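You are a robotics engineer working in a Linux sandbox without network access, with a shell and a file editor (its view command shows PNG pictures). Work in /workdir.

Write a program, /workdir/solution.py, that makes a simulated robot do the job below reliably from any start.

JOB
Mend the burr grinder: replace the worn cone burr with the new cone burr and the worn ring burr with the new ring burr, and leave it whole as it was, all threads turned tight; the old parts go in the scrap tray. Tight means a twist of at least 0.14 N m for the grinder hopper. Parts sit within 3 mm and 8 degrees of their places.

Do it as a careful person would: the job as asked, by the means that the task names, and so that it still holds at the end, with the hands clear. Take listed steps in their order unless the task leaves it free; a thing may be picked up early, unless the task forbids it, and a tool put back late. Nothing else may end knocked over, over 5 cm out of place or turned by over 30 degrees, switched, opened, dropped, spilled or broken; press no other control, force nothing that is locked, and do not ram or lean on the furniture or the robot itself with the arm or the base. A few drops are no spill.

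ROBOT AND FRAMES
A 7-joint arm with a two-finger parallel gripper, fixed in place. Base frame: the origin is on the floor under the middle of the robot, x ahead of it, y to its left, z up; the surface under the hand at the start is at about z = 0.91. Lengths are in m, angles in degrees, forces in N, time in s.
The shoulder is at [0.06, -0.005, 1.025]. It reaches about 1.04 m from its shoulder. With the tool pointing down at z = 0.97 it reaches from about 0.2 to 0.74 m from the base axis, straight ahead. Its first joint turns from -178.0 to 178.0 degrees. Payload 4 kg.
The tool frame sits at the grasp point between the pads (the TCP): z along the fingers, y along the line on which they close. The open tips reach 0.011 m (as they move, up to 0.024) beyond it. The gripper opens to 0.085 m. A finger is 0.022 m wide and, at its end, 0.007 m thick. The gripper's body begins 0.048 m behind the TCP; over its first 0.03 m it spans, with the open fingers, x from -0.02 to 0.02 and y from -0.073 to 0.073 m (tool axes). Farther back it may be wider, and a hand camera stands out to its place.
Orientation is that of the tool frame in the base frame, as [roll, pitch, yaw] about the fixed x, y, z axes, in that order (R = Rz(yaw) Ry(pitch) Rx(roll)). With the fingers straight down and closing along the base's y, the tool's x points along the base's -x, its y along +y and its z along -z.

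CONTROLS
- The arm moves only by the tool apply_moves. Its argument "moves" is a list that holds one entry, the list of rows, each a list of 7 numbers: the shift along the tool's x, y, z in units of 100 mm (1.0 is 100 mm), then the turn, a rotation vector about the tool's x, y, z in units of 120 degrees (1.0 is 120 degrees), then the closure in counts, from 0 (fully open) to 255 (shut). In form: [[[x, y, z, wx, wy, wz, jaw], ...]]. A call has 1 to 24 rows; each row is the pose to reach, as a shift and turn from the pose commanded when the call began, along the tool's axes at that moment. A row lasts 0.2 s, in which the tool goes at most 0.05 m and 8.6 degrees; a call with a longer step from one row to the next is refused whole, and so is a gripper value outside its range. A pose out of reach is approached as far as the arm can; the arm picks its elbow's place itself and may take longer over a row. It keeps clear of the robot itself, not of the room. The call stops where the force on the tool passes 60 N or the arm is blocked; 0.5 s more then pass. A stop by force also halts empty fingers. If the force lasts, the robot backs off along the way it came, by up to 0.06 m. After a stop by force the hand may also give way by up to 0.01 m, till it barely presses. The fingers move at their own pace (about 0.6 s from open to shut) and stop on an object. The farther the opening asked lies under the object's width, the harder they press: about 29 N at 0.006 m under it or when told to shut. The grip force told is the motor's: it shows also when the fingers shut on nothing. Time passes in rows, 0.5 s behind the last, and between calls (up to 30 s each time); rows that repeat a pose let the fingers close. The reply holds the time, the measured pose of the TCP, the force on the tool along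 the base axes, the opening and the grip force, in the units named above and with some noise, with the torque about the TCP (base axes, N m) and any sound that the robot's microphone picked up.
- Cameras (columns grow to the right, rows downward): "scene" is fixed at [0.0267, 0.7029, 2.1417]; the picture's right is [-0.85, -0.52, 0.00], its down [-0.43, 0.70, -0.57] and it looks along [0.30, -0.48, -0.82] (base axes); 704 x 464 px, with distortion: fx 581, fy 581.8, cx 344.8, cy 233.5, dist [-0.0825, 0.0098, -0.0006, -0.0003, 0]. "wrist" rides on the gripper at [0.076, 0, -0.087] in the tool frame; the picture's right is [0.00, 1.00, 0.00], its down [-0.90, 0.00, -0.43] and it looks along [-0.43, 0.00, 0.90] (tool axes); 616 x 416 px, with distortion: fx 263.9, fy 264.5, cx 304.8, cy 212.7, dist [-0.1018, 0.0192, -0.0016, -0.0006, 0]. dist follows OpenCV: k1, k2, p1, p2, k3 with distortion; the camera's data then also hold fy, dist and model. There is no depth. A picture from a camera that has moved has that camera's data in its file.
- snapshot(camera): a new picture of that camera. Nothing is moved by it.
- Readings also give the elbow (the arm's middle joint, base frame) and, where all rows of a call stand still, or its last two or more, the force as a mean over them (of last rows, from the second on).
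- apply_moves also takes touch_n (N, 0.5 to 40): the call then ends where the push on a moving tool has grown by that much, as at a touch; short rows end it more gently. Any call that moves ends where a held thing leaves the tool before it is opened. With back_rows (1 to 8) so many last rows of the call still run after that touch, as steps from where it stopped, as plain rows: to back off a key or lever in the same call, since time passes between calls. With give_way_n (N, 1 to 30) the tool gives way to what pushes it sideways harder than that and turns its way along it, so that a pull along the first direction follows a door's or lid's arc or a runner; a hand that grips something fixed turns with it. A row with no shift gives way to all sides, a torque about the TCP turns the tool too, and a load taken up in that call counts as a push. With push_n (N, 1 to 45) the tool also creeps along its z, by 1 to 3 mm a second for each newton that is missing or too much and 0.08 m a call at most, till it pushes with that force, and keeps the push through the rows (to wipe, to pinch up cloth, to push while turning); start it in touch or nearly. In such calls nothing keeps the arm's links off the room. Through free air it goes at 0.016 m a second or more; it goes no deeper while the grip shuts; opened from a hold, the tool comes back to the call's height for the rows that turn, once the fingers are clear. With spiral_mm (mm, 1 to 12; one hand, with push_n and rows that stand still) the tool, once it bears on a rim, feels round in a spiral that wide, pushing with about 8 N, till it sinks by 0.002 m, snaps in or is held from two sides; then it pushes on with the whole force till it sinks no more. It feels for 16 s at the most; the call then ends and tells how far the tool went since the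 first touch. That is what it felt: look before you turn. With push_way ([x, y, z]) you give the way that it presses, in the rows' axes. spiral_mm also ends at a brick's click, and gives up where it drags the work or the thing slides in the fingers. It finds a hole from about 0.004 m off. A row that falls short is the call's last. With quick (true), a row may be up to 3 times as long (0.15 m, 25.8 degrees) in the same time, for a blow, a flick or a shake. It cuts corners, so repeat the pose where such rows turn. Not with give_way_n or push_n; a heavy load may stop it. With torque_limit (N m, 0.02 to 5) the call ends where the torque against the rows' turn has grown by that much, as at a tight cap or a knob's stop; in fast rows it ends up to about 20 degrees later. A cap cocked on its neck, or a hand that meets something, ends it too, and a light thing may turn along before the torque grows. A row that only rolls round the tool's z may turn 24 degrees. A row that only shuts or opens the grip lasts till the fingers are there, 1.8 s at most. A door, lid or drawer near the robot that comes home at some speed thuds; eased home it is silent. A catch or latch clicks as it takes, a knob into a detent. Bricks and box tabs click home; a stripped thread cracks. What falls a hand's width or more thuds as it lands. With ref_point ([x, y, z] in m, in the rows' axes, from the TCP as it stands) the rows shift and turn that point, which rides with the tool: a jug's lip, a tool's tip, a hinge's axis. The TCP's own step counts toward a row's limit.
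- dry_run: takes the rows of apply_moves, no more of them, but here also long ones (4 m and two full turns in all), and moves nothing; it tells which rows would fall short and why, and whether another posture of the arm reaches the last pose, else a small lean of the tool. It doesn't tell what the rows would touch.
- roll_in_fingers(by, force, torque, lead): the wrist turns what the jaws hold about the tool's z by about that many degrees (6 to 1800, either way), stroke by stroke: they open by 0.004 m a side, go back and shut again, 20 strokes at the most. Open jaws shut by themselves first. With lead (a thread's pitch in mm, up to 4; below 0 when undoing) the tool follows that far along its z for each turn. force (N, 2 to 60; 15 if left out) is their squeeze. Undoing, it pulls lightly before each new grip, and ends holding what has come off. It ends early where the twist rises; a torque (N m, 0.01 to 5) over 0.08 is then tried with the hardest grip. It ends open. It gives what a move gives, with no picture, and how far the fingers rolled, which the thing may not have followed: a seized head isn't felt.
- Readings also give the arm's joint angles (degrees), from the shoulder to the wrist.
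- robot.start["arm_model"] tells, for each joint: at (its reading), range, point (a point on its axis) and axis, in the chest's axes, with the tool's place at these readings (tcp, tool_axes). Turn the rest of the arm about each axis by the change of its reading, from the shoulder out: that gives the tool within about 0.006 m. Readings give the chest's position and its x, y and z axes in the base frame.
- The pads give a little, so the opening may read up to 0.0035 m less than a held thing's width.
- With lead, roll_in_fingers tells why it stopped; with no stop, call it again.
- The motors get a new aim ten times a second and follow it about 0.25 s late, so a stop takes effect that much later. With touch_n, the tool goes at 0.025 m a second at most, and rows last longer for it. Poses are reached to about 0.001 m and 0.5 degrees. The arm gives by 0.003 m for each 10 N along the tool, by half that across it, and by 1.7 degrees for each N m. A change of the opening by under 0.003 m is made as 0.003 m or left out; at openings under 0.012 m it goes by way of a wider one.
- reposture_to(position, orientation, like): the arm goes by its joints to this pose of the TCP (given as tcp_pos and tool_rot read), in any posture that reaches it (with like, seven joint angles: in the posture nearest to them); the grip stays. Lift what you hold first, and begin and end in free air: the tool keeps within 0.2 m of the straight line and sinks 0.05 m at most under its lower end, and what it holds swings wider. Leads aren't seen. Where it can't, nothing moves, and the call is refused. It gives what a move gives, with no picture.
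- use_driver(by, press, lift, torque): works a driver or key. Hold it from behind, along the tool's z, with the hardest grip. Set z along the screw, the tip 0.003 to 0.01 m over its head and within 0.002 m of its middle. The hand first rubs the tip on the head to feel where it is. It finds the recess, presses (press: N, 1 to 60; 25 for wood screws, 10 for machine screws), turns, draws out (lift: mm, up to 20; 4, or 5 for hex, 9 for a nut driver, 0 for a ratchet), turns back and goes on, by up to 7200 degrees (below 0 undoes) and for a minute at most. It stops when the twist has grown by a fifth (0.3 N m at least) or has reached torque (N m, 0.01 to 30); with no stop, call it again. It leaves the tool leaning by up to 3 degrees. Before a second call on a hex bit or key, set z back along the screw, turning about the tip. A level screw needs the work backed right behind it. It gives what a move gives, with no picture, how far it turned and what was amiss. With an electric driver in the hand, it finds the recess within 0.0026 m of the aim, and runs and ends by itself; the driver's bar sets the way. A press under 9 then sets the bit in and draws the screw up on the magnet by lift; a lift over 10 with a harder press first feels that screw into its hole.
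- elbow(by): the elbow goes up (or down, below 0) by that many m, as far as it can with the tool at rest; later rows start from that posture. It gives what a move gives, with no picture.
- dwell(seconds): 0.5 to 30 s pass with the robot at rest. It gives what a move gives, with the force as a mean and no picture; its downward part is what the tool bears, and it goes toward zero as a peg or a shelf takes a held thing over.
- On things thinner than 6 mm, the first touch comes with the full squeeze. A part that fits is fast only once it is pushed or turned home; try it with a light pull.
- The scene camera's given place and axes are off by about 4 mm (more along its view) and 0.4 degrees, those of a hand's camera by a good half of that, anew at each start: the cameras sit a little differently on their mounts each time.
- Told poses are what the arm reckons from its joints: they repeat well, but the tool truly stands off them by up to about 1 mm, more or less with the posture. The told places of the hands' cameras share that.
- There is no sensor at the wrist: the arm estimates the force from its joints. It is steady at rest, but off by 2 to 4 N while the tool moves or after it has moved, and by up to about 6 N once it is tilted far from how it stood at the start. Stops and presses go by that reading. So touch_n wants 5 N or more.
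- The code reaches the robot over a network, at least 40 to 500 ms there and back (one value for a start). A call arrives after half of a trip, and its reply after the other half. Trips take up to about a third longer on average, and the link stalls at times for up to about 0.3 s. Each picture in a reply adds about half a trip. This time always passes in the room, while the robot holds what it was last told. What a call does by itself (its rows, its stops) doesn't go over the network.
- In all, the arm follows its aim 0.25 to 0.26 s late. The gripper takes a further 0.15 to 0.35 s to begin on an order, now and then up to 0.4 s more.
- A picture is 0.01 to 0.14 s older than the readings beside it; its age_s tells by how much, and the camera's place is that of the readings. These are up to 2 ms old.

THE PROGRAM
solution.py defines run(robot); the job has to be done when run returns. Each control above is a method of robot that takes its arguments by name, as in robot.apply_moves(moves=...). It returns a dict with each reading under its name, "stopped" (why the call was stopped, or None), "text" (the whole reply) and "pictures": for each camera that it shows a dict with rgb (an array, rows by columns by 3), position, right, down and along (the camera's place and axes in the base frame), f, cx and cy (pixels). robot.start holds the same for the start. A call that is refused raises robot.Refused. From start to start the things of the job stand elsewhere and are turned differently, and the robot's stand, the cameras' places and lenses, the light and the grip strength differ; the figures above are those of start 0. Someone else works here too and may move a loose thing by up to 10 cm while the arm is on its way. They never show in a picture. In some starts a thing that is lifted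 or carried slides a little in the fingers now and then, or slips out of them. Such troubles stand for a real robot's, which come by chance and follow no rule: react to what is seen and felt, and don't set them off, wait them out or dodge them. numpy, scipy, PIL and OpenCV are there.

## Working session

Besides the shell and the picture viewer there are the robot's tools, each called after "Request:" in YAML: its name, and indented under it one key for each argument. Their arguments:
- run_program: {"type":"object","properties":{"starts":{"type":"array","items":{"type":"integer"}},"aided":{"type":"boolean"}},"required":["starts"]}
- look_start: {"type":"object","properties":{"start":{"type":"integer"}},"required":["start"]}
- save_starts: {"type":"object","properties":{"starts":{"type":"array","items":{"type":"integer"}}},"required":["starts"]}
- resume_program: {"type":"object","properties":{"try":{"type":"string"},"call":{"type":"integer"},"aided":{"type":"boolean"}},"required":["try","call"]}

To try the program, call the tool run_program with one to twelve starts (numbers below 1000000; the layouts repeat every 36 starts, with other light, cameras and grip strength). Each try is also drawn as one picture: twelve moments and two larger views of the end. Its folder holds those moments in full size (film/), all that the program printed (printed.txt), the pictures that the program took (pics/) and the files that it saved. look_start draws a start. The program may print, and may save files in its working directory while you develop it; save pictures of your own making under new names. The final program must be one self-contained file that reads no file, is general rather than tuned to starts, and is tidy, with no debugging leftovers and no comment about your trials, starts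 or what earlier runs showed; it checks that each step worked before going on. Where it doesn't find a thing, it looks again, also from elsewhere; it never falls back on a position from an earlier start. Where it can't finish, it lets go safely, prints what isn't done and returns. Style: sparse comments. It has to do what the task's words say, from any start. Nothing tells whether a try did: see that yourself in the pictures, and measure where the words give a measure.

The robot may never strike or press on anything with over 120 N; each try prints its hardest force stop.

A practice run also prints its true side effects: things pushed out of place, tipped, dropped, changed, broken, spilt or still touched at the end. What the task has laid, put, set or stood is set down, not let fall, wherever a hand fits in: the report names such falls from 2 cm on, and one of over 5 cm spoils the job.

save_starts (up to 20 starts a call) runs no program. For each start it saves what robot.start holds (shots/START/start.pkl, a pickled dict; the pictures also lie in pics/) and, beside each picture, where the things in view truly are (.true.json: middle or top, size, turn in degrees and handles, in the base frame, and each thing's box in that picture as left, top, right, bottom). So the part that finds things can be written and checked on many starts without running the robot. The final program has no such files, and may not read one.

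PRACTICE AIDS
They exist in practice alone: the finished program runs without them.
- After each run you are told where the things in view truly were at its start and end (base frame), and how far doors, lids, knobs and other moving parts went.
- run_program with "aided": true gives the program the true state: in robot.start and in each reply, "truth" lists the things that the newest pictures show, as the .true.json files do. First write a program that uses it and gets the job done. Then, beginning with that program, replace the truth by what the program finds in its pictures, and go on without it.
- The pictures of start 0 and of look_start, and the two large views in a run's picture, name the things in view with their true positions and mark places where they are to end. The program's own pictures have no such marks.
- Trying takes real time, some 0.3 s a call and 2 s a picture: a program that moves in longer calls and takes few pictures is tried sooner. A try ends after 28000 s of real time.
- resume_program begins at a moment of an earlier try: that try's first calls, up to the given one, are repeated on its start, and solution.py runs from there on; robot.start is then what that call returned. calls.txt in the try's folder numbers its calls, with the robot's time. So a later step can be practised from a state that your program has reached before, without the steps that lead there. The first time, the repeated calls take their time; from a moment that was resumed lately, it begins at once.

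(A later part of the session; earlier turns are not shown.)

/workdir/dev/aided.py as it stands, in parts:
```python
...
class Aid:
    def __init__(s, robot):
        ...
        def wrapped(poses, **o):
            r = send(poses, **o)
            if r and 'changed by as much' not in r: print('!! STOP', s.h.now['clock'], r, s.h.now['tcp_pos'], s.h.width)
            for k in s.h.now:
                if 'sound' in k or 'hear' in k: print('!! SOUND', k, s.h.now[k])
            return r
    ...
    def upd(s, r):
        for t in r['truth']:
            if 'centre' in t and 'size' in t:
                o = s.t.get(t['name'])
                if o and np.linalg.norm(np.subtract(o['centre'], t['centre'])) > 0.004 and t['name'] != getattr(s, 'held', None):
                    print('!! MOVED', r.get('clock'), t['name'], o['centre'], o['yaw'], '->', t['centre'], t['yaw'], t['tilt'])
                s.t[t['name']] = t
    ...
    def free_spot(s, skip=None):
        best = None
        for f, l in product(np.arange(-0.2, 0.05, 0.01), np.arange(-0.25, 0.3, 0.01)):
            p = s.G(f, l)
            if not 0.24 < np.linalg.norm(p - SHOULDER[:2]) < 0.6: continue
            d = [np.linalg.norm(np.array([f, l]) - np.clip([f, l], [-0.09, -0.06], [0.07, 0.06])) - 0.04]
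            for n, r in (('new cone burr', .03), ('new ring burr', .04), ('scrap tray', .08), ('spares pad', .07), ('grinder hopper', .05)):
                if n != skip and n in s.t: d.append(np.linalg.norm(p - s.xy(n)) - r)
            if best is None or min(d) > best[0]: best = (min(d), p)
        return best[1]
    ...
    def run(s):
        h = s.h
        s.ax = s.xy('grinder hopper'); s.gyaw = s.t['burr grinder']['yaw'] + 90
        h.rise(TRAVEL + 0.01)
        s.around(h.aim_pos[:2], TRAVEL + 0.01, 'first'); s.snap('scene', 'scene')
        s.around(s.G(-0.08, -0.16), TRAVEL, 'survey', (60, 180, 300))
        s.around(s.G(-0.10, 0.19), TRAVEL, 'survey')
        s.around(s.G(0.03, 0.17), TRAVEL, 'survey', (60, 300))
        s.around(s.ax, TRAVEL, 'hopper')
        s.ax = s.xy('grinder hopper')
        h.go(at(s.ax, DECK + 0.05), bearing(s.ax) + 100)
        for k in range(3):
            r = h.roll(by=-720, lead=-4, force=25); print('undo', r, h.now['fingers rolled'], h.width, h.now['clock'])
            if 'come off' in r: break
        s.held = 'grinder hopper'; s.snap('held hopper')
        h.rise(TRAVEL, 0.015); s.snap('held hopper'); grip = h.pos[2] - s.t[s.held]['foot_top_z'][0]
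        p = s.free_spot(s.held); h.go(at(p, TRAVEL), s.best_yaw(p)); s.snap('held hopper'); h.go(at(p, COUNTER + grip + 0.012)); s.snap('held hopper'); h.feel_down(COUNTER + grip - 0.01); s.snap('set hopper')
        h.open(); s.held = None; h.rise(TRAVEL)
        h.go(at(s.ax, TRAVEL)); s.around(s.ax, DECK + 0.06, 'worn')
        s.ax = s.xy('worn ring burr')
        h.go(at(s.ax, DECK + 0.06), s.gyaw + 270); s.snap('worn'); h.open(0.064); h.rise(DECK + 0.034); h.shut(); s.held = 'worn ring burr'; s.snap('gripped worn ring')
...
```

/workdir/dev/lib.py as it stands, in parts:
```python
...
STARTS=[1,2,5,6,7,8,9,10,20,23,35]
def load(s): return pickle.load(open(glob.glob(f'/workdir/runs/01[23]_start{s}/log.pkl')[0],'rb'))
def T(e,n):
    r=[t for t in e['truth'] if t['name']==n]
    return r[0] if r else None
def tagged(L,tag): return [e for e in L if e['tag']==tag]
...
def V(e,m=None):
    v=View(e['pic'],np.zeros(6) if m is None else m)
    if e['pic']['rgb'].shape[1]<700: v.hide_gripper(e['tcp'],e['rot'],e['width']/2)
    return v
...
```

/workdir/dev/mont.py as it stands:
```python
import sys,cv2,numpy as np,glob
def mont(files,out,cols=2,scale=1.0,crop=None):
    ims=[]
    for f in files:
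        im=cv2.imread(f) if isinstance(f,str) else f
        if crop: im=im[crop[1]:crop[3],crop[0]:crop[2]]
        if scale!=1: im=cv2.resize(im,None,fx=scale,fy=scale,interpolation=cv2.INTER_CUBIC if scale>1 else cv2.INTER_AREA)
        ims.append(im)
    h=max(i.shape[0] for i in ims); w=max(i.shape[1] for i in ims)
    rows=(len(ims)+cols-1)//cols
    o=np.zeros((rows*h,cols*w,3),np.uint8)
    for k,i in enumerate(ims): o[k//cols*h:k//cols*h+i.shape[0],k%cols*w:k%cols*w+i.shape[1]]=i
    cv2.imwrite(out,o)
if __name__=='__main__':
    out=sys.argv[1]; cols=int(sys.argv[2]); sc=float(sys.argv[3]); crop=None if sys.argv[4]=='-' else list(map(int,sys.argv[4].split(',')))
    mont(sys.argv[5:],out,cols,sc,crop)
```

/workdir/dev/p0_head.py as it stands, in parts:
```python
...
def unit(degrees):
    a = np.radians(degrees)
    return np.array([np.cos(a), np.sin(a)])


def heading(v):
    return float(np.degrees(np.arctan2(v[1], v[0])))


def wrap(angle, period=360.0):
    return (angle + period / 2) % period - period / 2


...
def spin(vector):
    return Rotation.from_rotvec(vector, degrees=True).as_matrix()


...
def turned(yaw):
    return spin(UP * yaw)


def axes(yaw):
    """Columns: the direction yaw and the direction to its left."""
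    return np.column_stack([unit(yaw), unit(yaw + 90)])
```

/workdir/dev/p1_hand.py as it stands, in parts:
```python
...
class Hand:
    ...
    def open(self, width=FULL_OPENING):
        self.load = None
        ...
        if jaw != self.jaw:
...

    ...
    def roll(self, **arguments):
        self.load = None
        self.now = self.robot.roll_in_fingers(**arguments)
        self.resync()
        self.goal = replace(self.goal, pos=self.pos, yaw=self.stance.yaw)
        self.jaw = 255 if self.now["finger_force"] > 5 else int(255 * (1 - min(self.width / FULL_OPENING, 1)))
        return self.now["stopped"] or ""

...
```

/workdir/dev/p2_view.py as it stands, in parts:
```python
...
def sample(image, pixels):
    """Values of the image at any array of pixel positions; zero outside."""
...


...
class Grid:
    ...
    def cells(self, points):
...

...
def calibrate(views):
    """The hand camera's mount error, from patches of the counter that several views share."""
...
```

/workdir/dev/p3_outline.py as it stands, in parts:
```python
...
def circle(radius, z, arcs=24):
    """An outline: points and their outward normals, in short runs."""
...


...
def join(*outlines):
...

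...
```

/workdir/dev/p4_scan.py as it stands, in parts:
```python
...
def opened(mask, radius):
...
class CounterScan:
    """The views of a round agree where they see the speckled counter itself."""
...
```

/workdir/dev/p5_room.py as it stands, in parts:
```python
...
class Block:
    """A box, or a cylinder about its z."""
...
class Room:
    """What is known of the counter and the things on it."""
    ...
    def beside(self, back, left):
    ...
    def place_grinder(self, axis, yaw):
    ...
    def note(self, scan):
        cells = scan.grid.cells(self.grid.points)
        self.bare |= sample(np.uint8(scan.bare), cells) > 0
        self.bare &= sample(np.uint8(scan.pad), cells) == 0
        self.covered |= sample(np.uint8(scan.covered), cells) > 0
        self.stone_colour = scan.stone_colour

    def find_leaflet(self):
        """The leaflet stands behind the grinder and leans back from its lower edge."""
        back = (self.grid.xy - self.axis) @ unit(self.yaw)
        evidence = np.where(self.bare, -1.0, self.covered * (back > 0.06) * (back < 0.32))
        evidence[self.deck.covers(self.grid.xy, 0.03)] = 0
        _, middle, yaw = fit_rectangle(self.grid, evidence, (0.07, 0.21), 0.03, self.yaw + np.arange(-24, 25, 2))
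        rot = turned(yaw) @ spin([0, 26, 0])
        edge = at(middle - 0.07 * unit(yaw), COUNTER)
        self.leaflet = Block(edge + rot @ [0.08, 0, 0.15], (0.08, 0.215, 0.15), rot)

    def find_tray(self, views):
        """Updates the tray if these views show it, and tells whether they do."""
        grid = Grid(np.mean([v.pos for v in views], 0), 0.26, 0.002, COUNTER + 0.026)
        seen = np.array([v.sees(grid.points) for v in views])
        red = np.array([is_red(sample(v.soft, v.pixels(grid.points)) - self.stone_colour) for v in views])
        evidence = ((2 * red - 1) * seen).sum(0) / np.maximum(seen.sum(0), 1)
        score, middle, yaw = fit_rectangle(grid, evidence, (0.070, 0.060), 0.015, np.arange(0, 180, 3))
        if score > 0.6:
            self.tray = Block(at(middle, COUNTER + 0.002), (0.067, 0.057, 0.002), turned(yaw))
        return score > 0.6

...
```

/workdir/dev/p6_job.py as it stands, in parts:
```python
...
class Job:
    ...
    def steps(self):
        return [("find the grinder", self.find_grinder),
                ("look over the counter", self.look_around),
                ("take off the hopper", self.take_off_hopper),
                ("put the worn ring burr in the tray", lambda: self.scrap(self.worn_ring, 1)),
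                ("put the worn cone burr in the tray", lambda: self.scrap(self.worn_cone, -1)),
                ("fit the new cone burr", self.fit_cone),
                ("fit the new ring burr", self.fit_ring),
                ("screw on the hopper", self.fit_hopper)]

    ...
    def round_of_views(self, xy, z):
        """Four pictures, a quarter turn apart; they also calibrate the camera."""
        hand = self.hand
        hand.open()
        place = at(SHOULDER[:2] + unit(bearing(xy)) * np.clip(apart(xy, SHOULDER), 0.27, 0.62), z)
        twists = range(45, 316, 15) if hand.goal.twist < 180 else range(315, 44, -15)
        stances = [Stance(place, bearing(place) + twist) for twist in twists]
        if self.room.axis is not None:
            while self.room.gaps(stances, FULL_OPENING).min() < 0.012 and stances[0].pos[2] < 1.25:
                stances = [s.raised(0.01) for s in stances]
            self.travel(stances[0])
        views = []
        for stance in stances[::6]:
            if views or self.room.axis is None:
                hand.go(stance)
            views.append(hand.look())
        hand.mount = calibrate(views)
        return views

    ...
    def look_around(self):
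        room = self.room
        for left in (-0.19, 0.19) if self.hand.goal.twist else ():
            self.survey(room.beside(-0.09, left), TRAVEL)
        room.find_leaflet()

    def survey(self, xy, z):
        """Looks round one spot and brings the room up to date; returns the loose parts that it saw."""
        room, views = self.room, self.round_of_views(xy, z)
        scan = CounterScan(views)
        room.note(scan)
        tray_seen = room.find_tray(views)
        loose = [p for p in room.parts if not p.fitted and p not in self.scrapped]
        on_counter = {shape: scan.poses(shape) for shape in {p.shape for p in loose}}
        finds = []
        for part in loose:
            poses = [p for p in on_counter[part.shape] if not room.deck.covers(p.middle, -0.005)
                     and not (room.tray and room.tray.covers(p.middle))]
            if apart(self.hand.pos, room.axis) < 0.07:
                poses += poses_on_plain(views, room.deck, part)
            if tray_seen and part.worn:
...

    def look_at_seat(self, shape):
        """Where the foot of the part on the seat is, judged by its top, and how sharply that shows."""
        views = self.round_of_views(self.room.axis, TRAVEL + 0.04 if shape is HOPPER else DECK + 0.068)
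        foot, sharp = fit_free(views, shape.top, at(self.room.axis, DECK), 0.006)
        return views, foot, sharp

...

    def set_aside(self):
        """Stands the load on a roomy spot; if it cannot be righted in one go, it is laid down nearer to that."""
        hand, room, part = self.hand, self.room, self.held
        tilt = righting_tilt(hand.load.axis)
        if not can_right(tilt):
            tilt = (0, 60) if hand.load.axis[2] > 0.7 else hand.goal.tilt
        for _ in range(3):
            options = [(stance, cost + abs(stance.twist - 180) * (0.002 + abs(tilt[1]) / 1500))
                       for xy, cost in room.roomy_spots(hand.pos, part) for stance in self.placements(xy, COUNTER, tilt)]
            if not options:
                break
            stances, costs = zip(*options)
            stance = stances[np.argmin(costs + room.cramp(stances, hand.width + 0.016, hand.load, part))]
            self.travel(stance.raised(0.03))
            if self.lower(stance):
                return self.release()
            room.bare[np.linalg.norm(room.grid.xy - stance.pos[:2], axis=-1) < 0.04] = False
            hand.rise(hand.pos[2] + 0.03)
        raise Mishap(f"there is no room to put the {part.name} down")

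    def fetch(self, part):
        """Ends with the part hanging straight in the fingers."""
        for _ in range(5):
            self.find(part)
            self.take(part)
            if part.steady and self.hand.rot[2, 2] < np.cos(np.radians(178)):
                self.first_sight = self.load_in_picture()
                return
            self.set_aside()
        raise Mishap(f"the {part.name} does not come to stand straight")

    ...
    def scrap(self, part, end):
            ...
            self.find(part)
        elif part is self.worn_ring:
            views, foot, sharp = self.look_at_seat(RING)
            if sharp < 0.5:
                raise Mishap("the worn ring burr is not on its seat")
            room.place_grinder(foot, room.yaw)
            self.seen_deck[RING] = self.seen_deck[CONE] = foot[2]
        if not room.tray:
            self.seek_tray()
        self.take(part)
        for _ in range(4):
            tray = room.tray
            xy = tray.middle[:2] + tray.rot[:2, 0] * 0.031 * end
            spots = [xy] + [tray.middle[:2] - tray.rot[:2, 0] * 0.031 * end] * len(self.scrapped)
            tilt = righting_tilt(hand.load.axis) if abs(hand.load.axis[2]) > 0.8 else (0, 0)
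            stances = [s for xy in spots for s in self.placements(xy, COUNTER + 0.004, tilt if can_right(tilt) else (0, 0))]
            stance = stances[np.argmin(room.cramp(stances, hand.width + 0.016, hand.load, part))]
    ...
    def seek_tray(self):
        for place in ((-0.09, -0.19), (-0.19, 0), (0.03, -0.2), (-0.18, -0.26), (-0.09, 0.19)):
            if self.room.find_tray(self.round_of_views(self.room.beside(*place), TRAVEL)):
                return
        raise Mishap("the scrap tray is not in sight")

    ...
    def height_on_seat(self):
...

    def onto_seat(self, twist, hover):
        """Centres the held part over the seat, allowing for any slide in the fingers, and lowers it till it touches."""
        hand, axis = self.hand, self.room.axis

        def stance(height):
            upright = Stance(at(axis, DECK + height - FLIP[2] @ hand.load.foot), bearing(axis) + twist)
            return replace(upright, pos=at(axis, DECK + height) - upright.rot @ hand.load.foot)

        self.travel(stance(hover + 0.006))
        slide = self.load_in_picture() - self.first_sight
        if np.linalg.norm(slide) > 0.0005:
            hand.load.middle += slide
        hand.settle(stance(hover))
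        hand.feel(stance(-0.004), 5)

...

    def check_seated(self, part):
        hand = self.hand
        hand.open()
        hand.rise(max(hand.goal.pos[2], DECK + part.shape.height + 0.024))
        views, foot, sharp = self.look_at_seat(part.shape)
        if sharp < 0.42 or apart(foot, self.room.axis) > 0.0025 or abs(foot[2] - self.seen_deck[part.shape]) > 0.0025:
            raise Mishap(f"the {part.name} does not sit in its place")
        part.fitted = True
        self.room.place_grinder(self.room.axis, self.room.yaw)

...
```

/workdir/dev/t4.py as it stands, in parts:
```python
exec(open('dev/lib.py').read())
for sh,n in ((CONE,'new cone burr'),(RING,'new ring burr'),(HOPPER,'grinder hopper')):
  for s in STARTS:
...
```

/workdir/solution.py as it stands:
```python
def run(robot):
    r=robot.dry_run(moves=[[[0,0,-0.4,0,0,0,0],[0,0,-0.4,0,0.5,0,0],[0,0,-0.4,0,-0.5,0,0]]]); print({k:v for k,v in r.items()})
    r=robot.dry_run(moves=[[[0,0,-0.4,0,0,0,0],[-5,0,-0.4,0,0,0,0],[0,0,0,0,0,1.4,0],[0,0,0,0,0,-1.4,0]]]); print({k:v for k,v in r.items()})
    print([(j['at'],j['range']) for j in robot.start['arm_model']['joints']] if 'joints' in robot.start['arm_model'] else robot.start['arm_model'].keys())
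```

```bash
cd /workdir && df -h . | tail -1 && ls runs/013_start9/pics | head -5 && cat > dev/tail.py <<'E'


# ======================================================== development tracing
import pickle as _pickle, time as _time, traceback as _tb
_LOG = []
_TRUTH = {}
_REC = []
_NAMES = {'hopper': 'grinder hopper'}
_STATE = {'clock': 0.0, 'depth': 0, 'n': 0}
def _say(*a):
    _LOG.append('%4d %6.1f ' % (_STATE['n'], _STATE['clock']) + '  ' * _STATE['depth'] + ' '.join(str(x) for x in a))
def _mm(v): return np.round(np.asarray(v, float) * 1000, 1).tolist()
class _Proxy:
    def __init__(s, robot):
        s._r = robot; s.Refused = robot.Refused; s.start = robot.start; s._note('start', {}, robot.start)
    def _note(s, name, kw, r):
        _STATE['clock'] = r.get('clock', _STATE['clock'])
        for t in r.get('truth') or []:
            if 'centre' in t and 'size' in t:
                o = _TRUTH.get(t['name'])
                if o and t['name'] in ('burr grinder', 'grinder leaflet', 'scrap tray', 'spares pad') and (np.linalg.norm(np.subtract(o['centre'], t['centre'])) > 0.0019 or abs(wrap(o['yaw'] - t['yaw'])) > 1.5):
                    _say('!! MOVED', t['name'], o['centre'], o['yaw'], '->', t['centre'], t['yaw'])
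                _TRUTH[t['name']] = t
        c = dict(r)
        if name != 'start' and c.get('pictures'): c['pictures'] = {k: {a: b for a, b in p.items() if a != 'rgb'} for k, p in c['pictures'].items()}
        _REC.append((name, kw, c))
        st = r.get('stopped')
        if st or name == 'roll_in_fingers': _say('.', name, {k: v for k, v in kw.items() if k != 'moves'}, (st or '')[:75].replace('stopped in ', ''), 'z%.1f' % (r['tcp_pos'][2] * 1000), r.get('fingers rolled', ''))
        for k in r:
            if ('sound' in k or 'hear' in k) and r[k]: _say('!! SOUND', r[k])
    def __getattr__(s, name):
        def call(**kw):
            _STATE['n'] += 1
            r = getattr(s._r, name)(**kw); s._note(name, kw, r); return r
        return call
def _vs(part):
    p = part.pose; t = _TRUTH.get(_NAMES.get(part.name, part.name))
    o = '%s %s tilt %.0f>%.0f sc %.2f %s' % (part.name, _mm(p.middle), p.tilt, heading(p.axis), p.score, 'steady' if part.steady else '')
    return o + (' err %s true tilt %s yaw %s' % (_mm(p.middle - t['centre']), t['tilt'], t['yaw']) if t else '')
def _trace(cls, name, after=None, enter=False):
    f = getattr(cls, name)
    def g(self, *a, **k):
        if enter: _say(name, *[x.name if isinstance(x, Part) else '' for x in a])
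        _STATE['depth'] += enter
        try: r = f(self, *a, **k)
        except Exception as e:
            if not getattr(e, 'told', 0): e.told = 1; _say('!! %s in %s: %s' % (type(e).__name__, name, e))
            raise
        finally: _STATE['depth'] -= enter
        if after: _say('  ' * enter + name + ':', after(self, r, *a))
        return r
    setattr(cls, name, g)
def _G(j, p): return _mm((np.asarray(p)[:2] - j.room.axis) @ axes(j.room.yaw))
def _st(j): g = j.hand.goal; return 'G%s z%.1f twist %.0f tilt %s w%.1f' % (_G(j, j.hand.pos), j.hand.pos[2] * 1000, g.twist, np.round(g.tilt).tolist(), j.hand.width * 1000)
def _gr(j):
    t = _TRUTH.get('burr grinder')
    return '%s yaw %.1f' % (_mm(j.room.axis), j.room.yaw) + (' err %s %.1f' % (_mm(j.room.axis - t['centre'][:2] - 0.0125 * unit(t['yaw'] + 90)), wrap(j.room.yaw - t['yaw'] - 90)) if t else '')
def _lf(j):
    t = _TRUTH.get('grinder leaflet'); b = j.room.leaflet; e = b.middle - b.rot @ [0.08, 0, 0.15]
    return 'edge G%s' % _G(j, e) + (' vs true centre %s yaw err %.0f' % (_mm((e[:2] - t['centre'][:2]) @ axes(t['yaw'] + 90)), wrap(heading(b.rot[:, 0]) - t['yaw'] - 90)) if t else '')
for _n in ('take_off_hopper', 'scrap', 'fit_cone', 'fit_ring', 'fit_hopper', 'recover', 'let_go', 'find', 'unscrew', 'seek_tray'): _trace(Job, _n, None, True)
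_trace(Job, 'find_grinder', lambda j, r: _gr(j), True)
_trace(Job, 'look_around', lambda j, r: _lf(j), True)
_trace(Job, 'survey', lambda j, r, *a: 'at G%s z%.0f ' % (_G(j, j.hand.pos), j.hand.pos[2] * 1000) + ''.join('\n' + ' ' * 20 + _vs(p) for p in r))
_trace(Job, 'take', lambda j, r, *a: _st(j) + ' load %s' % _mm(j.hand.load.foot), True)
_trace(Job, 'set_aside', lambda j, r: _st(j), True)
_trace(Job, 'lower', lambda j, r, s: '%s %s miss %.1f' % (r, _st(j), (j.hand.pos[2] - s.pos[2]) * 1000))
_trace(Job, 'load_in_picture', lambda j, r: '%s (model %s) ' % (_mm(r), _mm(j.hand.load.foot)) + (lambda t: 'true %s tilt %s yaw %s' % (_mm(j.hand.rot.T @ (np.array(t['centre']) - j.hand.pos) + [0, 0, j.held.shape.height / 2]), t['tilt'], t['yaw']) if t else '')(_TRUTH.get(_NAMES.get(j.held.name, j.held.name))))
_trace(Job, 'onto_seat', lambda j, r, *a: '%s h %.1f' % (_st(j), j.height_on_seat() * 1000))
_trace(Job, 'work_in', lambda j, r, *a: '%s %s h %.1f' % (r, _st(j), j.height_on_seat() * 1000))
_trace(Job, 'look_at_seat', lambda j, r, *a: 'G%s dz %.1f sharp %.2f; grinder %s' % (_G(j, r[1]), (r[1][2] - DECK) * 1000, r[2], _gr(j)))
_trace(Job, 'check_seated', lambda j, r, p: _vs(p))
_trace(Room, 'find_tray', lambda m, r, *a: '%s ' % r + ((lambda t: 'err %s %.0f' % (_mm(m.tray.middle[:2] - t['centre'][:2]), wrap(heading(m.tray.rot[:, 0]) - t['yaw'], 180)) if t else '')(_TRUTH.get('scrap tray')) if r else ''))
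_run = run
def run(robot):
    try: (globals().get('experiment') or _run)(_Proxy(robot))
    except Exception: _say(_tb.format_exc()); print(_tb.format_exc()[-700:])
    finally:
        open('trace.txt', 'w').write('\n'.join(_LOG) + '\n')
        if not globals().get('_REPLAY'): _pickle.dump(_REC, open('rec.pkl', 'wb'))
        print(_STATE['n'], 'calls', '|'.join(l[l.index('!!'):][:90] for l in _LOG if '!!' in l)[:600])
E
cat > dev/build.sh <<'E'
#!/bin/bash
# build.sh [final | extra.py]
cd /workdir
if [ "$1" = final ]; then cat dev/p[0-9]_*.py > solution.py; else cat dev/p[0-9]_*.py dev/tail.py $1 > solution.py; fi
python -m py_compile solution.py && wc -l solution.py; rm -rf __pycache__
E
chmod +x dev/build.sh; dev/build.sh; python -c "import pyflakes" ; cat > /tmp/a.py <<'E'
exec(open('dev/lib.py').read())
for s in STARTS:
    L=load(s); c=np.array(T(L[0],'grinder hopper')['centre'][:2]); gy=T(L[0],'burr grinder')['yaw']+90
    room=Room([]); room.place_grinder(c,gy); o=''
    for es in (tagged(L,'hopper')[:4],tagged(L,'survey')[3:7],tagged(L,'survey')[0:3]):
        vs=[V(e) for e in es]; calibrate(vs); S=CounterScan(vs); room.note(S)
        t0=time.time(); ok=room.find_tray(vs); t=T(es[-1],'scrap tray')
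        o+=' tray %s'%((np.round((room.tray.middle[:2]-t['centre'][:2])*1000),round(wrap(heading(room.tray.rot[:,0])-t['yaw'],180))) if ok else None,)
    room.find_leaflet(); t=T(es[-1],'grinder leaflet'); b=room.leaflet; e=b.middle-b.rot@[0.08,0,0.15]
    print(s,o,'%.1fs'%(time.time()-t0),'leaf',np.round((e[:2]-t['centre'][:2])@axes(t['yaw']+90)*1000),round(wrap(heading(b.rot[:,0])-t['yaw']-90)))
E
time python /tmp/a.py
```

```text
/dev/vda        252G  2.7G   79G   4% /
000_scene.json
000_scene.png
000_wrist.json
000_wrist.png
007_wrist.json
1538 solution.py
1  tray (array([-0.,  1.]), -2) tray None tray (array([ 0., -1.]), 1) 0.3s leaf [-90.  -9.] -1
2  tray (array([ 4., 11.]), -2) tray None tray (array([-0., -1.]), 1) 0.3s leaf [-86. -50.] -1
5  tray (array([1., 5.]), 0) tray None tray (array([ 1., -1.]), 0) 0.3s leaf [-85.  12.] -1
6  tray (array([ 2., -0.]), -2) tray None tray (array([0., 0.]), 1) 0.3s leaf [-90. -34.] -2
7  tray (array([ 1., 11.]), -2) tray None tray (array([ 1., -1.]), 1) 0.3s leaf [-88.  19.] -2
8  tray (array([ 4., -1.]), 0) tray None tray (array([0., 1.]), 0) 0.4s leaf [-90.  -8.] -2
9  tray (array([4., 3.]), 1) tray None tray (array([-1.,  1.]), 1) 0.4s leaf [-94.  -3.] -1
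10  tray (array([ 0., -3.]), 0) tray None tray (array([ 2., -1.]), 0) 0.3s leaf [-85.  66.] -1
20  tray (array([-2., -3.]), -2) tray None tray (array([-0., -1.]), 1) 0.4s leaf [-88. -56.] 0
23  tray (array([-1.,  7.]), 1) tray None tray (array([ 1., -1.]), 1) 0.3s leaf [-88.  47.] -2
35  tray (array([10.,  6.]), 1) tray None tray (array([-0., -0.]), 1) 0.4s leaf [-89. -39.] -1Traceback (most recent call last):
  File "<string>", line 1, in <module>
    import pyflakes
ModuleNotFoundError: No module named 'pyflakes'

real	0m26.861s
user	0m29.615s
sys	0m1.028s
```

```bash
cd /workdir && wc -l dev/p[0-9]*.py dev/tail.py; cat > /tmp/a.py <<'E'
exec(open('dev/lib.py').read())
ims=[]
for s in (2,10,20,23,6,35):
    L=load(s); c=np.array(T(L[0],'grinder hopper')['centre'][:2]); gy=T(L[0],'burr grinder')['yaw']+90
    room=Room([]); room.place_grinder(c,gy); o=''
    for es in (tagged(L,'hopper')[:4],tagged(L,'survey')[3:7],tagged(L,'survey')[0:3]):
        vs=[V(e) for e in es]; calibrate(vs); S=CounterScan(vs); room.note(S)
    room.find_leaflet(); t=T(es[-1],'grinder leaflet'); b=room.leaflet; e=b.middle-b.rot@[0.08,0,0.15]
    im=cv2.cvtColor(np.uint8(np.where(room.bare,255,np.where(room.covered,0,128))),cv2.COLOR_GRAY2BGR)
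    q=np.array(t['centre'][:2])+np.array([[1,1],[1,-1],[-1,-1],[-1,1]])*[0.0965,0.21]@axes(t['yaw']+90).T
    cv2.polylines(im,[np.int32(room.grid.cells(q))],True,(0,0,255))
    cv2.circle(im,tuple(np.int32(room.grid.cells(SHOULDER)).tolist()),4,(255,0,0))
    ims.append(im)
L=load(10)
for e in tagged(L,'survey')[3:9:2]: ims.append(cv2.resize(np.ascontiguousarray(e['pic']['rgb'][:,:,::-1]),None,fx=.61,fy=.61))
mont(ims,'v/a.png',3,1.2)
E
python /tmp/a.py
```

```text
   62 dev/p0_head.py
  208 dev/p1_hand.py
  139 dev/p2_view.py
  132 dev/p3_outline.py
  271 dev/p4_scan.py
  183 dev/p5_room.py
  462 dev/p6_job.py
   81 dev/tail.py
 1538 total
```

View /workdir/v/a.png

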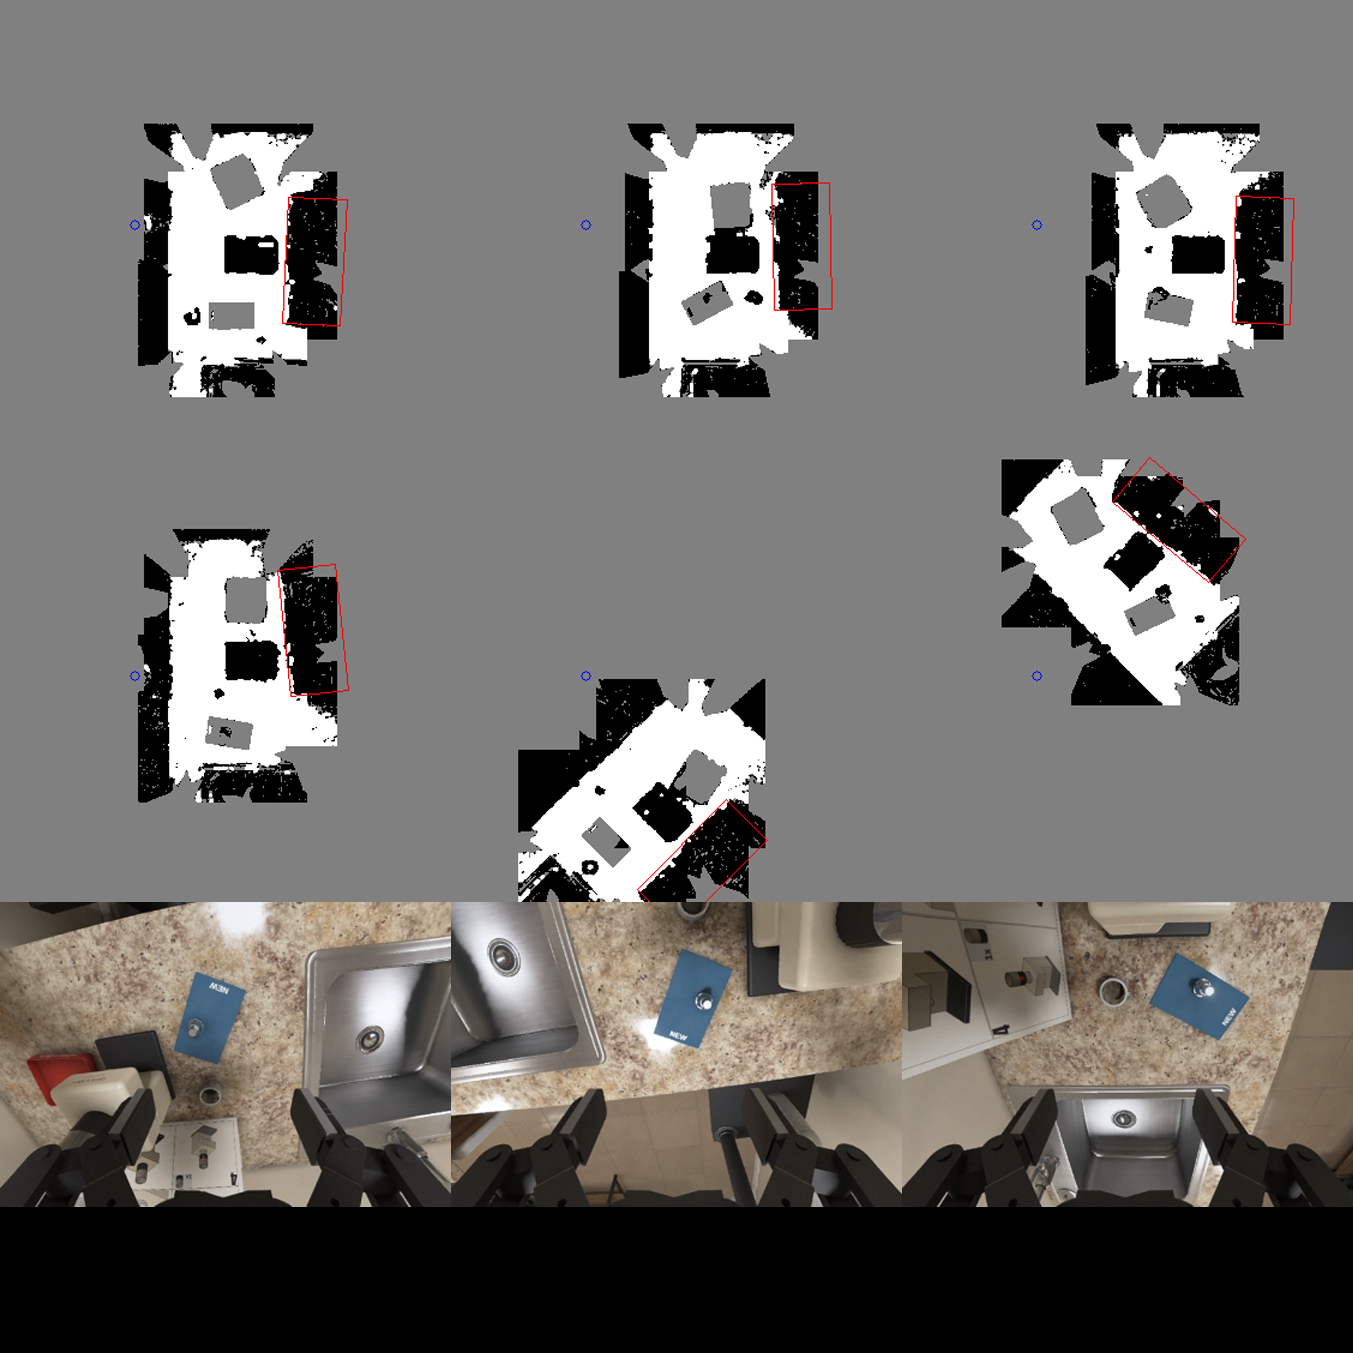

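```bash
cd /workdir && python - <<'E'
s=open('dev/p5_room.py').read()
s=s.replace('''        self.bare |= sample(np.uint8(scan.bare), cells) > 0
''','''        self.bare |= opened(sample(np.uint8(scan.bare), cells) > 0, 2)
''')
s=s.replace('''        rot = turned(yaw) @ spin([0, 26, 0])
        edge = at(middle - 0.07 * unit(yaw), COUNTER)
        self.leaflet = Block(edge + rot @ [0.08, 0, 0.15], (0.08, 0.215, 0.15), rot)
''','''        rot = turned(yaw) @ spin([0, 26, 0])
        edge = at(middle - 0.075 * unit(yaw), COUNTER)
        sideways = np.arange(0.13, 0.31, 0.004)
        ends = []
        for side in (-1, 1):
            behind = middle - 0.04 * unit(yaw) + np.outer(side * sideways, unit(yaw + 90))
            bare = sample(np.uint8(self.bare), self.grid.cells(behind)) > 0
            ends.append(side * (sideways[~bare].max(initial=0.13) + 0.008))
        self.leaflet = Block(edge + rot @ [0.08, np.mean(ends), 0.15], (0.08, np.ptp(ends) / 2, 0.15), rot)
''')
open('dev/p5_room.py','w').write(s)
s=open('dev/p6_job.py').read()
s=s.replace('''        room = self.room
        for left in (-0.19, 0.19) if self.hand.goal.twist else ():
            self.survey(room.beside(-0.09, left), TRAVEL)
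        room.find_leaflet()
''','''        for left in (-0.19, 0.19):
            self.survey(self.room.beside(-0.09, left), TRAVEL)
''')
s=s.replace('''        room.note(scan)
        tray_seen''','''        room.note(scan)
        room.find_leaflet()
        tray_seen''')
open('dev/p6_job.py','w').write(s)
s=open('dev/tail.py').read()
s=s.replace("return 'edge G%s' % _G(j, e)","return 'edge G%s half %.0f' % (_G(j, e), b.half[1] * 1000)")
open('dev/tail.py','w').write(s)
E
cat > /tmp/a.py <<'E'
exec(open('dev/lib.py').read())
for s in STARTS:
    L=load(s); c=np.array(T(L[0],'grinder hopper')['centre'][:2]); gy=T(L[0],'burr grinder')['yaw']+90
    room=Room([]); room.place_grinder(c,gy); o=''
    for es in (tagged(L,'hopper')[:4],tagged(L,'survey')[3:7],tagged(L,'survey')[0:3]):
        vs=[V(e) for e in es]; calibrate(vs); S=CounterScan(vs); room.note(S)
    room.find_leaflet(); t=T(es[-1],'grinder leaflet'); b=room.leaflet; e=b.middle-b.rot@[0.08,0,0.15]
    d=(e[:2]-t['centre'][:2])@axes(t['yaw']+90)*1000
    print(s,'front %.0f ends %.0f %.0f'%(d[0],d[1]-b.half[1]*1000,d[1]+b.half[1]*1000))
E
python /tmp/a.py; dev/build.sh
```

```text
1 front -100 ends -323 205
2 front -94 ends -336 228
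5 front -91 ends -302 206
6 front -95 ends -339 281
7 front -97 ends -292 336
8 front -97 ends -322 210
9 front -100 ends -317 211
10 front -90 ends -256 372
20 front -93 ends -366 218
23 front -95 ends -282 210
35 front -95 ends -347 281
1543 solution.py
```

Request:
run_program:
  starts: [1]
  aided: true

```text
start 1: the program ran to its end; ended at 1512 s after 664 calls; force stops 0; side effects: none; picture: runs/015_start1/film.png
truly, at the start (base frame, m): new cone burr middle [0.333, 0.17, 0.934], turned -159.0 degrees; new ring burr middle [0.482, 0.133, 0.926], turned 124.0 degrees; grinder hopper middle [0.45, 0.0, 1.099], turned -90.0 degrees; worn cone burr middle [0.45, 0.0, 1.082], turned -90.0 degrees; worn ring burr middle [0.45, 0.0, 1.073], turned -90.0 degrees; scrap tray top [0.376, -0.171, 0.914], turned -100.0 degrees; burr grinder middle [0.438, 0.0, 0.994], turned -90.0 degrees; grinder leaflet middle [0.645, -0.062, 1.043], turned -85.0 degrees; spares pad middle [0.425, 0.187, 0.912], turned -106.0 degrees; scrap tray middle [0.376, -0.171, 0.924], turned -100.0 degrees
truly, at the end (base frame, m): new cone burr middle [0.45, 0.035, 1.074], turned -1.0 degrees; new ring burr middle [0.481, 0.133, 0.926], turned 124.0 degrees; grinder hopper middle [0.475, 0.282, 0.949], turned 64.0 degrees; worn ring burr middle [0.383, -0.141, 0.927], turned -174.0 degrees; scrap tray top [0.376, -0.171, 0.914], turned -100.0 degrees; tap spout middle [0.65, 0.604, 1.182], turned to 0.0 degrees (shut 0.0, open 60.0); spares pad middle [0.425, 0.187, 0.912], turned -106.0 degrees; burr grinder middle [0.438, 0.0, 0.994], turned -90.0 degrees; tap lever middle [0.728, 0.544, 0.982], turned to 0.0 degrees (shut 0.0, open 40.0); grinder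 leaflet middle [0.645, -0.062, 1.043], turned -85.0 degrees
truly, parts that move: tap spout turns from 0 (shut) to 60 (open) degrees: 0 at the start, 0 to 0 on the way, 0 at the end; tap lever turns from 0 (shut) to 40 (open) degrees: 0 at the start, 0 to 0 on the way, 0 at the end
Stopped because the new cone burr is not in sight. Not done: fit the new cone burr; fit the new ring burr; screw on the hopper.
664 calls !! Mishap in check_seated: the new cone burr does not sit in its place|!! Mishap in find: the new cone burr is not in sight|!! Mishap in find: the new cone burr is not in sight|!! Mishap in survey: the arm fell short|!! Mishap in find: the new cone burr is not in sight|!! Mishap in find: the new cone burr is not in sight|!! Mishap in find: the new cone burr is not in sight
```

```bash
cd /workdir; head -120 runs/015_start1/trace.txt | cut -c1-230
```

```text
   0    0.0 find_grinder
  15   27.1   find_grinder: [449.7, -0.1] yaw -0.7 err [-0.8, -0.1] -0.7
  15   27.1 look_around
  24   43.0   find_tray: True err [1.1, -0.1] 1
  24   43.0   survey: at G[-90.1, -189.6] z1170 
  32   58.2   find_tray: False 
  32   58.2   survey: at G[-90.1, 190.2] z1170 
                    new ring burr [481.7, 131.4, 926.1] tilt 0>0 sc 1.75  err [-0.3, -1.6, 0.1] true tilt 8 yaw 124.0
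                    new cone burr [335.6, 168.9, 934.4] tilt 15>61 sc 0.71  err [2.6, -1.1, 0.4] true tilt 12 yaw -159.0
  32   58.2   look_around: edge G[107.5, -127.4] half 266 vs true centre [-94.7, -58.7] yaw err 0
  32   58.2 take_off_hopper
  32   58.2   unscrew
  39  100.3     . roll_in_fingers {'by': -240, 'lead': -4, 'force': 25}  z1115.0 -240.0
  43  131.7     . roll_in_fingers {'by': -240, 'lead': -4, 'force': 25}  z1117.5 -240.0
  46  147.2     . roll_in_fingers {'by': -240, 'lead': -4, 'force': 25} it has come off its thread and is still held z1124.4 -210.0
  46  147.2   set_aside
  51  159.7     . apply_moves {'touch_n': 6} row 9: the force on the tool changed by as much as was asked; th z961.6 
  51  159.7     lower: True G[21.3, 282.8] z961.6 twist 180 tilt [0.0, 0.0] w58.8 miss -0.4
  53  162.3     set_aside: G[20.4, 282.5] z1016.8 twist 180 tilt [0.0, 0.0] w75.1
  53  162.3 scrap worn ring burr 
  64  181.8   look_at_seat: G[0.1, 0.3] dz -0.0 sharp 0.82; grinder [449.7, -0.1] yaw -0.7 err [-0.8, -0.1] -0.7
  64  181.8   take worn ring burr
  70  194.9     take: G[0.4, 0.1] z1094.2 twist 180 tilt [0, 0] w43.9 load [-0.4, -0.0, 34.2]
  74  201.4   find_tray: True err [-1.3, -1.1] 1
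  75  205.3   . apply_moves {'touch_n': 6} row 13: the force on the tool changed by as much as was asked; t z947.5 
  75  205.3   lower: True G[-65.8, -142.0] z947.5 twist 120 tilt [0.0, 0.0] w43.9 miss -0.7
  80  210.9   find_tray: True err [-0.4, -0.4] 1
  80  210.9 scrap worn cone burr 
  80  210.9   take worn cone burr
  86  223.1     take: G[0.1, 0.1] z1110.0 twist 180 tilt [0, 0] w13.9 load [0.0, -0.1, 50.0]
  90  229.2   find_tray: True err [1.5, -0.1] 1
  91  233.0   . apply_moves {'touch_n': 6} row 12: the force on the tool changed by as much as was asked; t z963.9 
  91  233.0   lower: True G[-76.3, -202.5] z963.9 twist 300 tilt [0.0, -0.0] w13.9 miss -0.1
  96  238.6   find_tray: True err [1.1, -0.2] 1
  96  238.6 fit_cone
  96  238.6   find new cone burr
 105  253.5     find_tray: False 
 105  253.5     survey: at G[-115.4, 167.4] z1105 
                    new ring burr [485.0, 129.6, 923.0] tilt 0>0 sc 1.72  err [3.0, -3.4, -3.0] true tilt 8 yaw 124.0
                    hopper [477.2, 284.0, 947.6] tilt 0>0 sc 1.61 steady err [2.2, 2.0, -1.4] true tilt 0 yaw 64.0
                    new cone burr [331.3, 168.0, 934.1] tilt 13>128 sc 0.73  err [-1.7, -2.0, 0.1] true tilt 12 yaw -159.0
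 105  253.5   take new cone burr
 111  269.0     take: G[-122.4, 169.4] z962.2 twist 98 tilt [0, 0] w13.9 load [8.3, 0.2, 49.6]
 111  269.0   set_aside
 114  275.8     . apply_moves {'touch_n': 6} row 8: the force on the tool changed by as much as was asked; th z959.4 
 114  275.8     lower: True G[-168.5, 221.6] z959.4 twist 180 tilt [-0.0, -13.0] w13.9 miss -0.8
 116  278.5     set_aside: G[-159.8, 230.1] z1013.2 twist 180 tilt [-0.0, -13.0] w30.0
 116  278.5   find new cone burr
 126  296.4     find_tray: False 
 126  296.4     survey: at G[-170.8, 219.9] z1105 
                    new ring burr [481.5, 130.4, 928.1] tilt 0>0 sc 1.73  err [0.5, -2.6, 2.1] true tilt 8 yaw 124.0
                    hopper [474.8, 280.8, 949.0] tilt 0>0 sc 1.61 steady err [-0.2, -1.2, 0.0] true tilt 0 yaw 64.0
                    new cone burr [280.5, 221.0, 932.5] tilt 2>-0 sc 0.69 steady err [-0.5, -0.0, 0.5] true tilt 0 yaw -64.0
 126  296.4   take new cone burr
 133  313.4     take: G[-171.2, 218.9] z960.4 twist 135 tilt [0, 0] w13.9 load [-1.5, -0.0, 49.9]
 134  313.4   load_in_picture: [-1.0, -0.0, 52.4] (model [-1.5, -0.0, 49.9]) true [-0.2, -0.0, 50.4] tilt 0 yaw -64.0
 137  319.4   load_in_picture: [-11.1, -0.0, 64.1] (model [-1.5, -0.0, 49.9]) true [-0.2, 0.1, 50.9] tilt 0 yaw 25.0
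 139  322.6   . apply_moves {'touch_n': 5} row 5: the force on the tool changed by as much as was asked; th z1128.0 
 139  322.6   onto_seat: G[-0.3, 11.3] z1128.0 twist 268 tilt [0.0, 0.0] w13.9 h 6.5
 139  322.6   work_in: True G[-0.3, 11.3] z1128.0 twist 268 tilt [0.0, 0.0] w13.9 h 6.5
 155  349.9   look_at_seat: G[-2.5, -0.7] dz -5.1 sharp 0.39; grinder [449.9, 0.1] yaw -0.7 err [-0.6, 0.1] -0.7
 155  349.9   !! Mishap in check_seated: the new cone burr does not sit in its place
 155  349.9 recover
 156  351.9 fit_cone
 156  351.9   find new cone burr
 164  363.6     find_tray: True err [-1.4, 0.4] 1
 164  363.6     survey: at G[-3.6, 1.5] z1170 
                    new ring burr [482.5, 131.6, 928.7] tilt 0>0 sc 1.75  err [1.5, -1.4, 2.7] true tilt 8 yaw 124.0
 172  382.6     find_tray: True err [-0.3, 0.9] -2
 172  382.6     survey: at G[-0.1, -0.5] z1170 
                    new ring burr [482.5, 131.6, 928.6] tilt 0>0 sc 1.75  err [1.5, -1.4, 2.6] true tilt 8 yaw 124.0
 180  403.1     find_tray: True err [1.9, 0.6] 1
 180  403.1     survey: at G[30.1, -159.8] z1170 
 188  421.7     find_tray: False 
 188  421.7     survey: at G[40.6, 180.2] z1170 
                    new ring burr [481.7, 132.1, 926.2] tilt 0>0 sc 1.83  err [0.7, -0.9, 0.2] true tilt 8 yaw 124.0
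                    hopper [474.7, 282.2, 949.1] tilt 0>0 sc 1.70 steady err [-0.3, 0.2, 0.1] true tilt 0 yaw 64.0
 196  439.9     find_tray: True err [0.1, 2.4] 1
 196  439.9     survey: at G[-119.8, 1.7] z1170 
                    new ring burr [481.7, 131.5, 928.3] tilt 0>0 sc 1.69  err [0.7, -1.5, 2.3] true tilt 8 yaw 124.0
                    hopper [476.0, 281.6, 949.0] tilt 0>0 sc 1.60 steady err [1.0, -0.4, 0.0] true tilt 0 yaw 64.0
 204  459.5     find_tray: False 
 204  459.5     survey: at G[-90.2, 190.2] z1170 
                    new ring burr [481.4, 131.5, 926.6] tilt 0>0 sc 1.76  err [0.4, -1.5, 0.6] true tilt 8 yaw 124.0
                    hopper [474.2, 281.3, 949.6] tilt 0>0 sc 1.69 steady err [-0.8, -0.7, 0.6] true tilt 0 yaw 64.0
 212  477.2     find_tray: True err [1.6, 0.3] 1
 212  477.2     survey: at G[-90.2, -189.5] z1170 
 220  495.2     find_tray: True err [0.1, -0.7] 1
 220  495.2     survey: at G[-179.3, -239.8] z1170 
 229  517.0     find_tray: False 
 229  517.0     survey: at G[80.6, 299.4] z1170 
                    new ring burr [481.5, 132.6, 928.0] tilt 0>0 sc 1.77  err [0.5, -0.4, 2.0] true tilt 8 yaw 124.0
                    hopper [474.5, 282.4, 950.6] tilt 0>0 sc 1.71 steady err [-0.5, 0.4, 1.6] true tilt 0 yaw 64.0
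                    new cone burr [507.7, 60.3, 934.0] tilt 45>88 sc 0.65  err [57.7, 25.3, -140.0] true tilt 109 yaw -1.0
 238  536.9     find_tray: False 
 238  536.9     survey: at G[56.7, 60.7] z1105 
                    new ring burr [482.4, 132.3, 924.5] tilt 0>0 sc 1.84  err [1.4, -0.7, -1.5] true tilt 8 yaw 124.0
 247  555.4     find_tray: False 
 247  555.4     survey: at G[-180.3, 279.9] z1170 
                    hopper [479.2, 280.9, 945.0] tilt 0>0 sc 1.63 steady err [4.2, -1.1, -4.0] true tilt 0 yaw 64.0
 247  555.4     !! Mishap in find: the new cone burr is not in sight
 247  555.4 recover
 248  560.1 fit_cone
 248  560.1   find new cone burr
 256  575.0     find_tray: False 
 256  575.0     survey: at G[57.6, 60.6] z1170 
                    new ring burr [482.5, 132.1, 926.9] tilt 0>0 sc 1.85  err [1.5, -0.9, 0.9] true tilt 8 yaw 124.0
 264  592.0     find_tray: True err [0.3, 1.3] 1
 264  592.0     survey: at G[0.3, -0.6] z1170 
                    new ring burr [482.5, 131.6, 929.0] tilt 0>0 sc 1.76  err [1.5, -1.4, 3.0] true tilt 8 yaw 124.0
 272  612.3     find_tray: False 
 272  612.3     survey: at G[40.4, 180.2] z1170 
                    new ring burr [481.6, 132.3, 926.3] tilt 0>0 sc 1.83  err [0.6, -0.7, 0.3] true tilt 8 yaw 124.0
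                    hopper [474.7, 282.3, 948.7] tilt 0>0 sc 1.70 steady err [-0.3, 0.3, -0.3] true tilt 0 yaw 64.0
 280  629.7     find_tray: False 
 280  629.7     survey: at G[-89.9, 189.9] z1170 
                    new ring burr [481.6, 131.4, 926.0] tilt 0>0 sc 1.75  err [0.6, -1.6, -0.0] true tilt 8 yaw 124.0
                    hopper [474.1, 281.7, 952.0] tilt 0>0 sc 1.68 steady err [-0.9, -0.3, 3.0] true tilt 0 yaw 64.0
 288  649.6     find_tray: True err [1.6, 0.6] 1
 288  649.6     survey: at G[29.6, -160.2] z1170 
```

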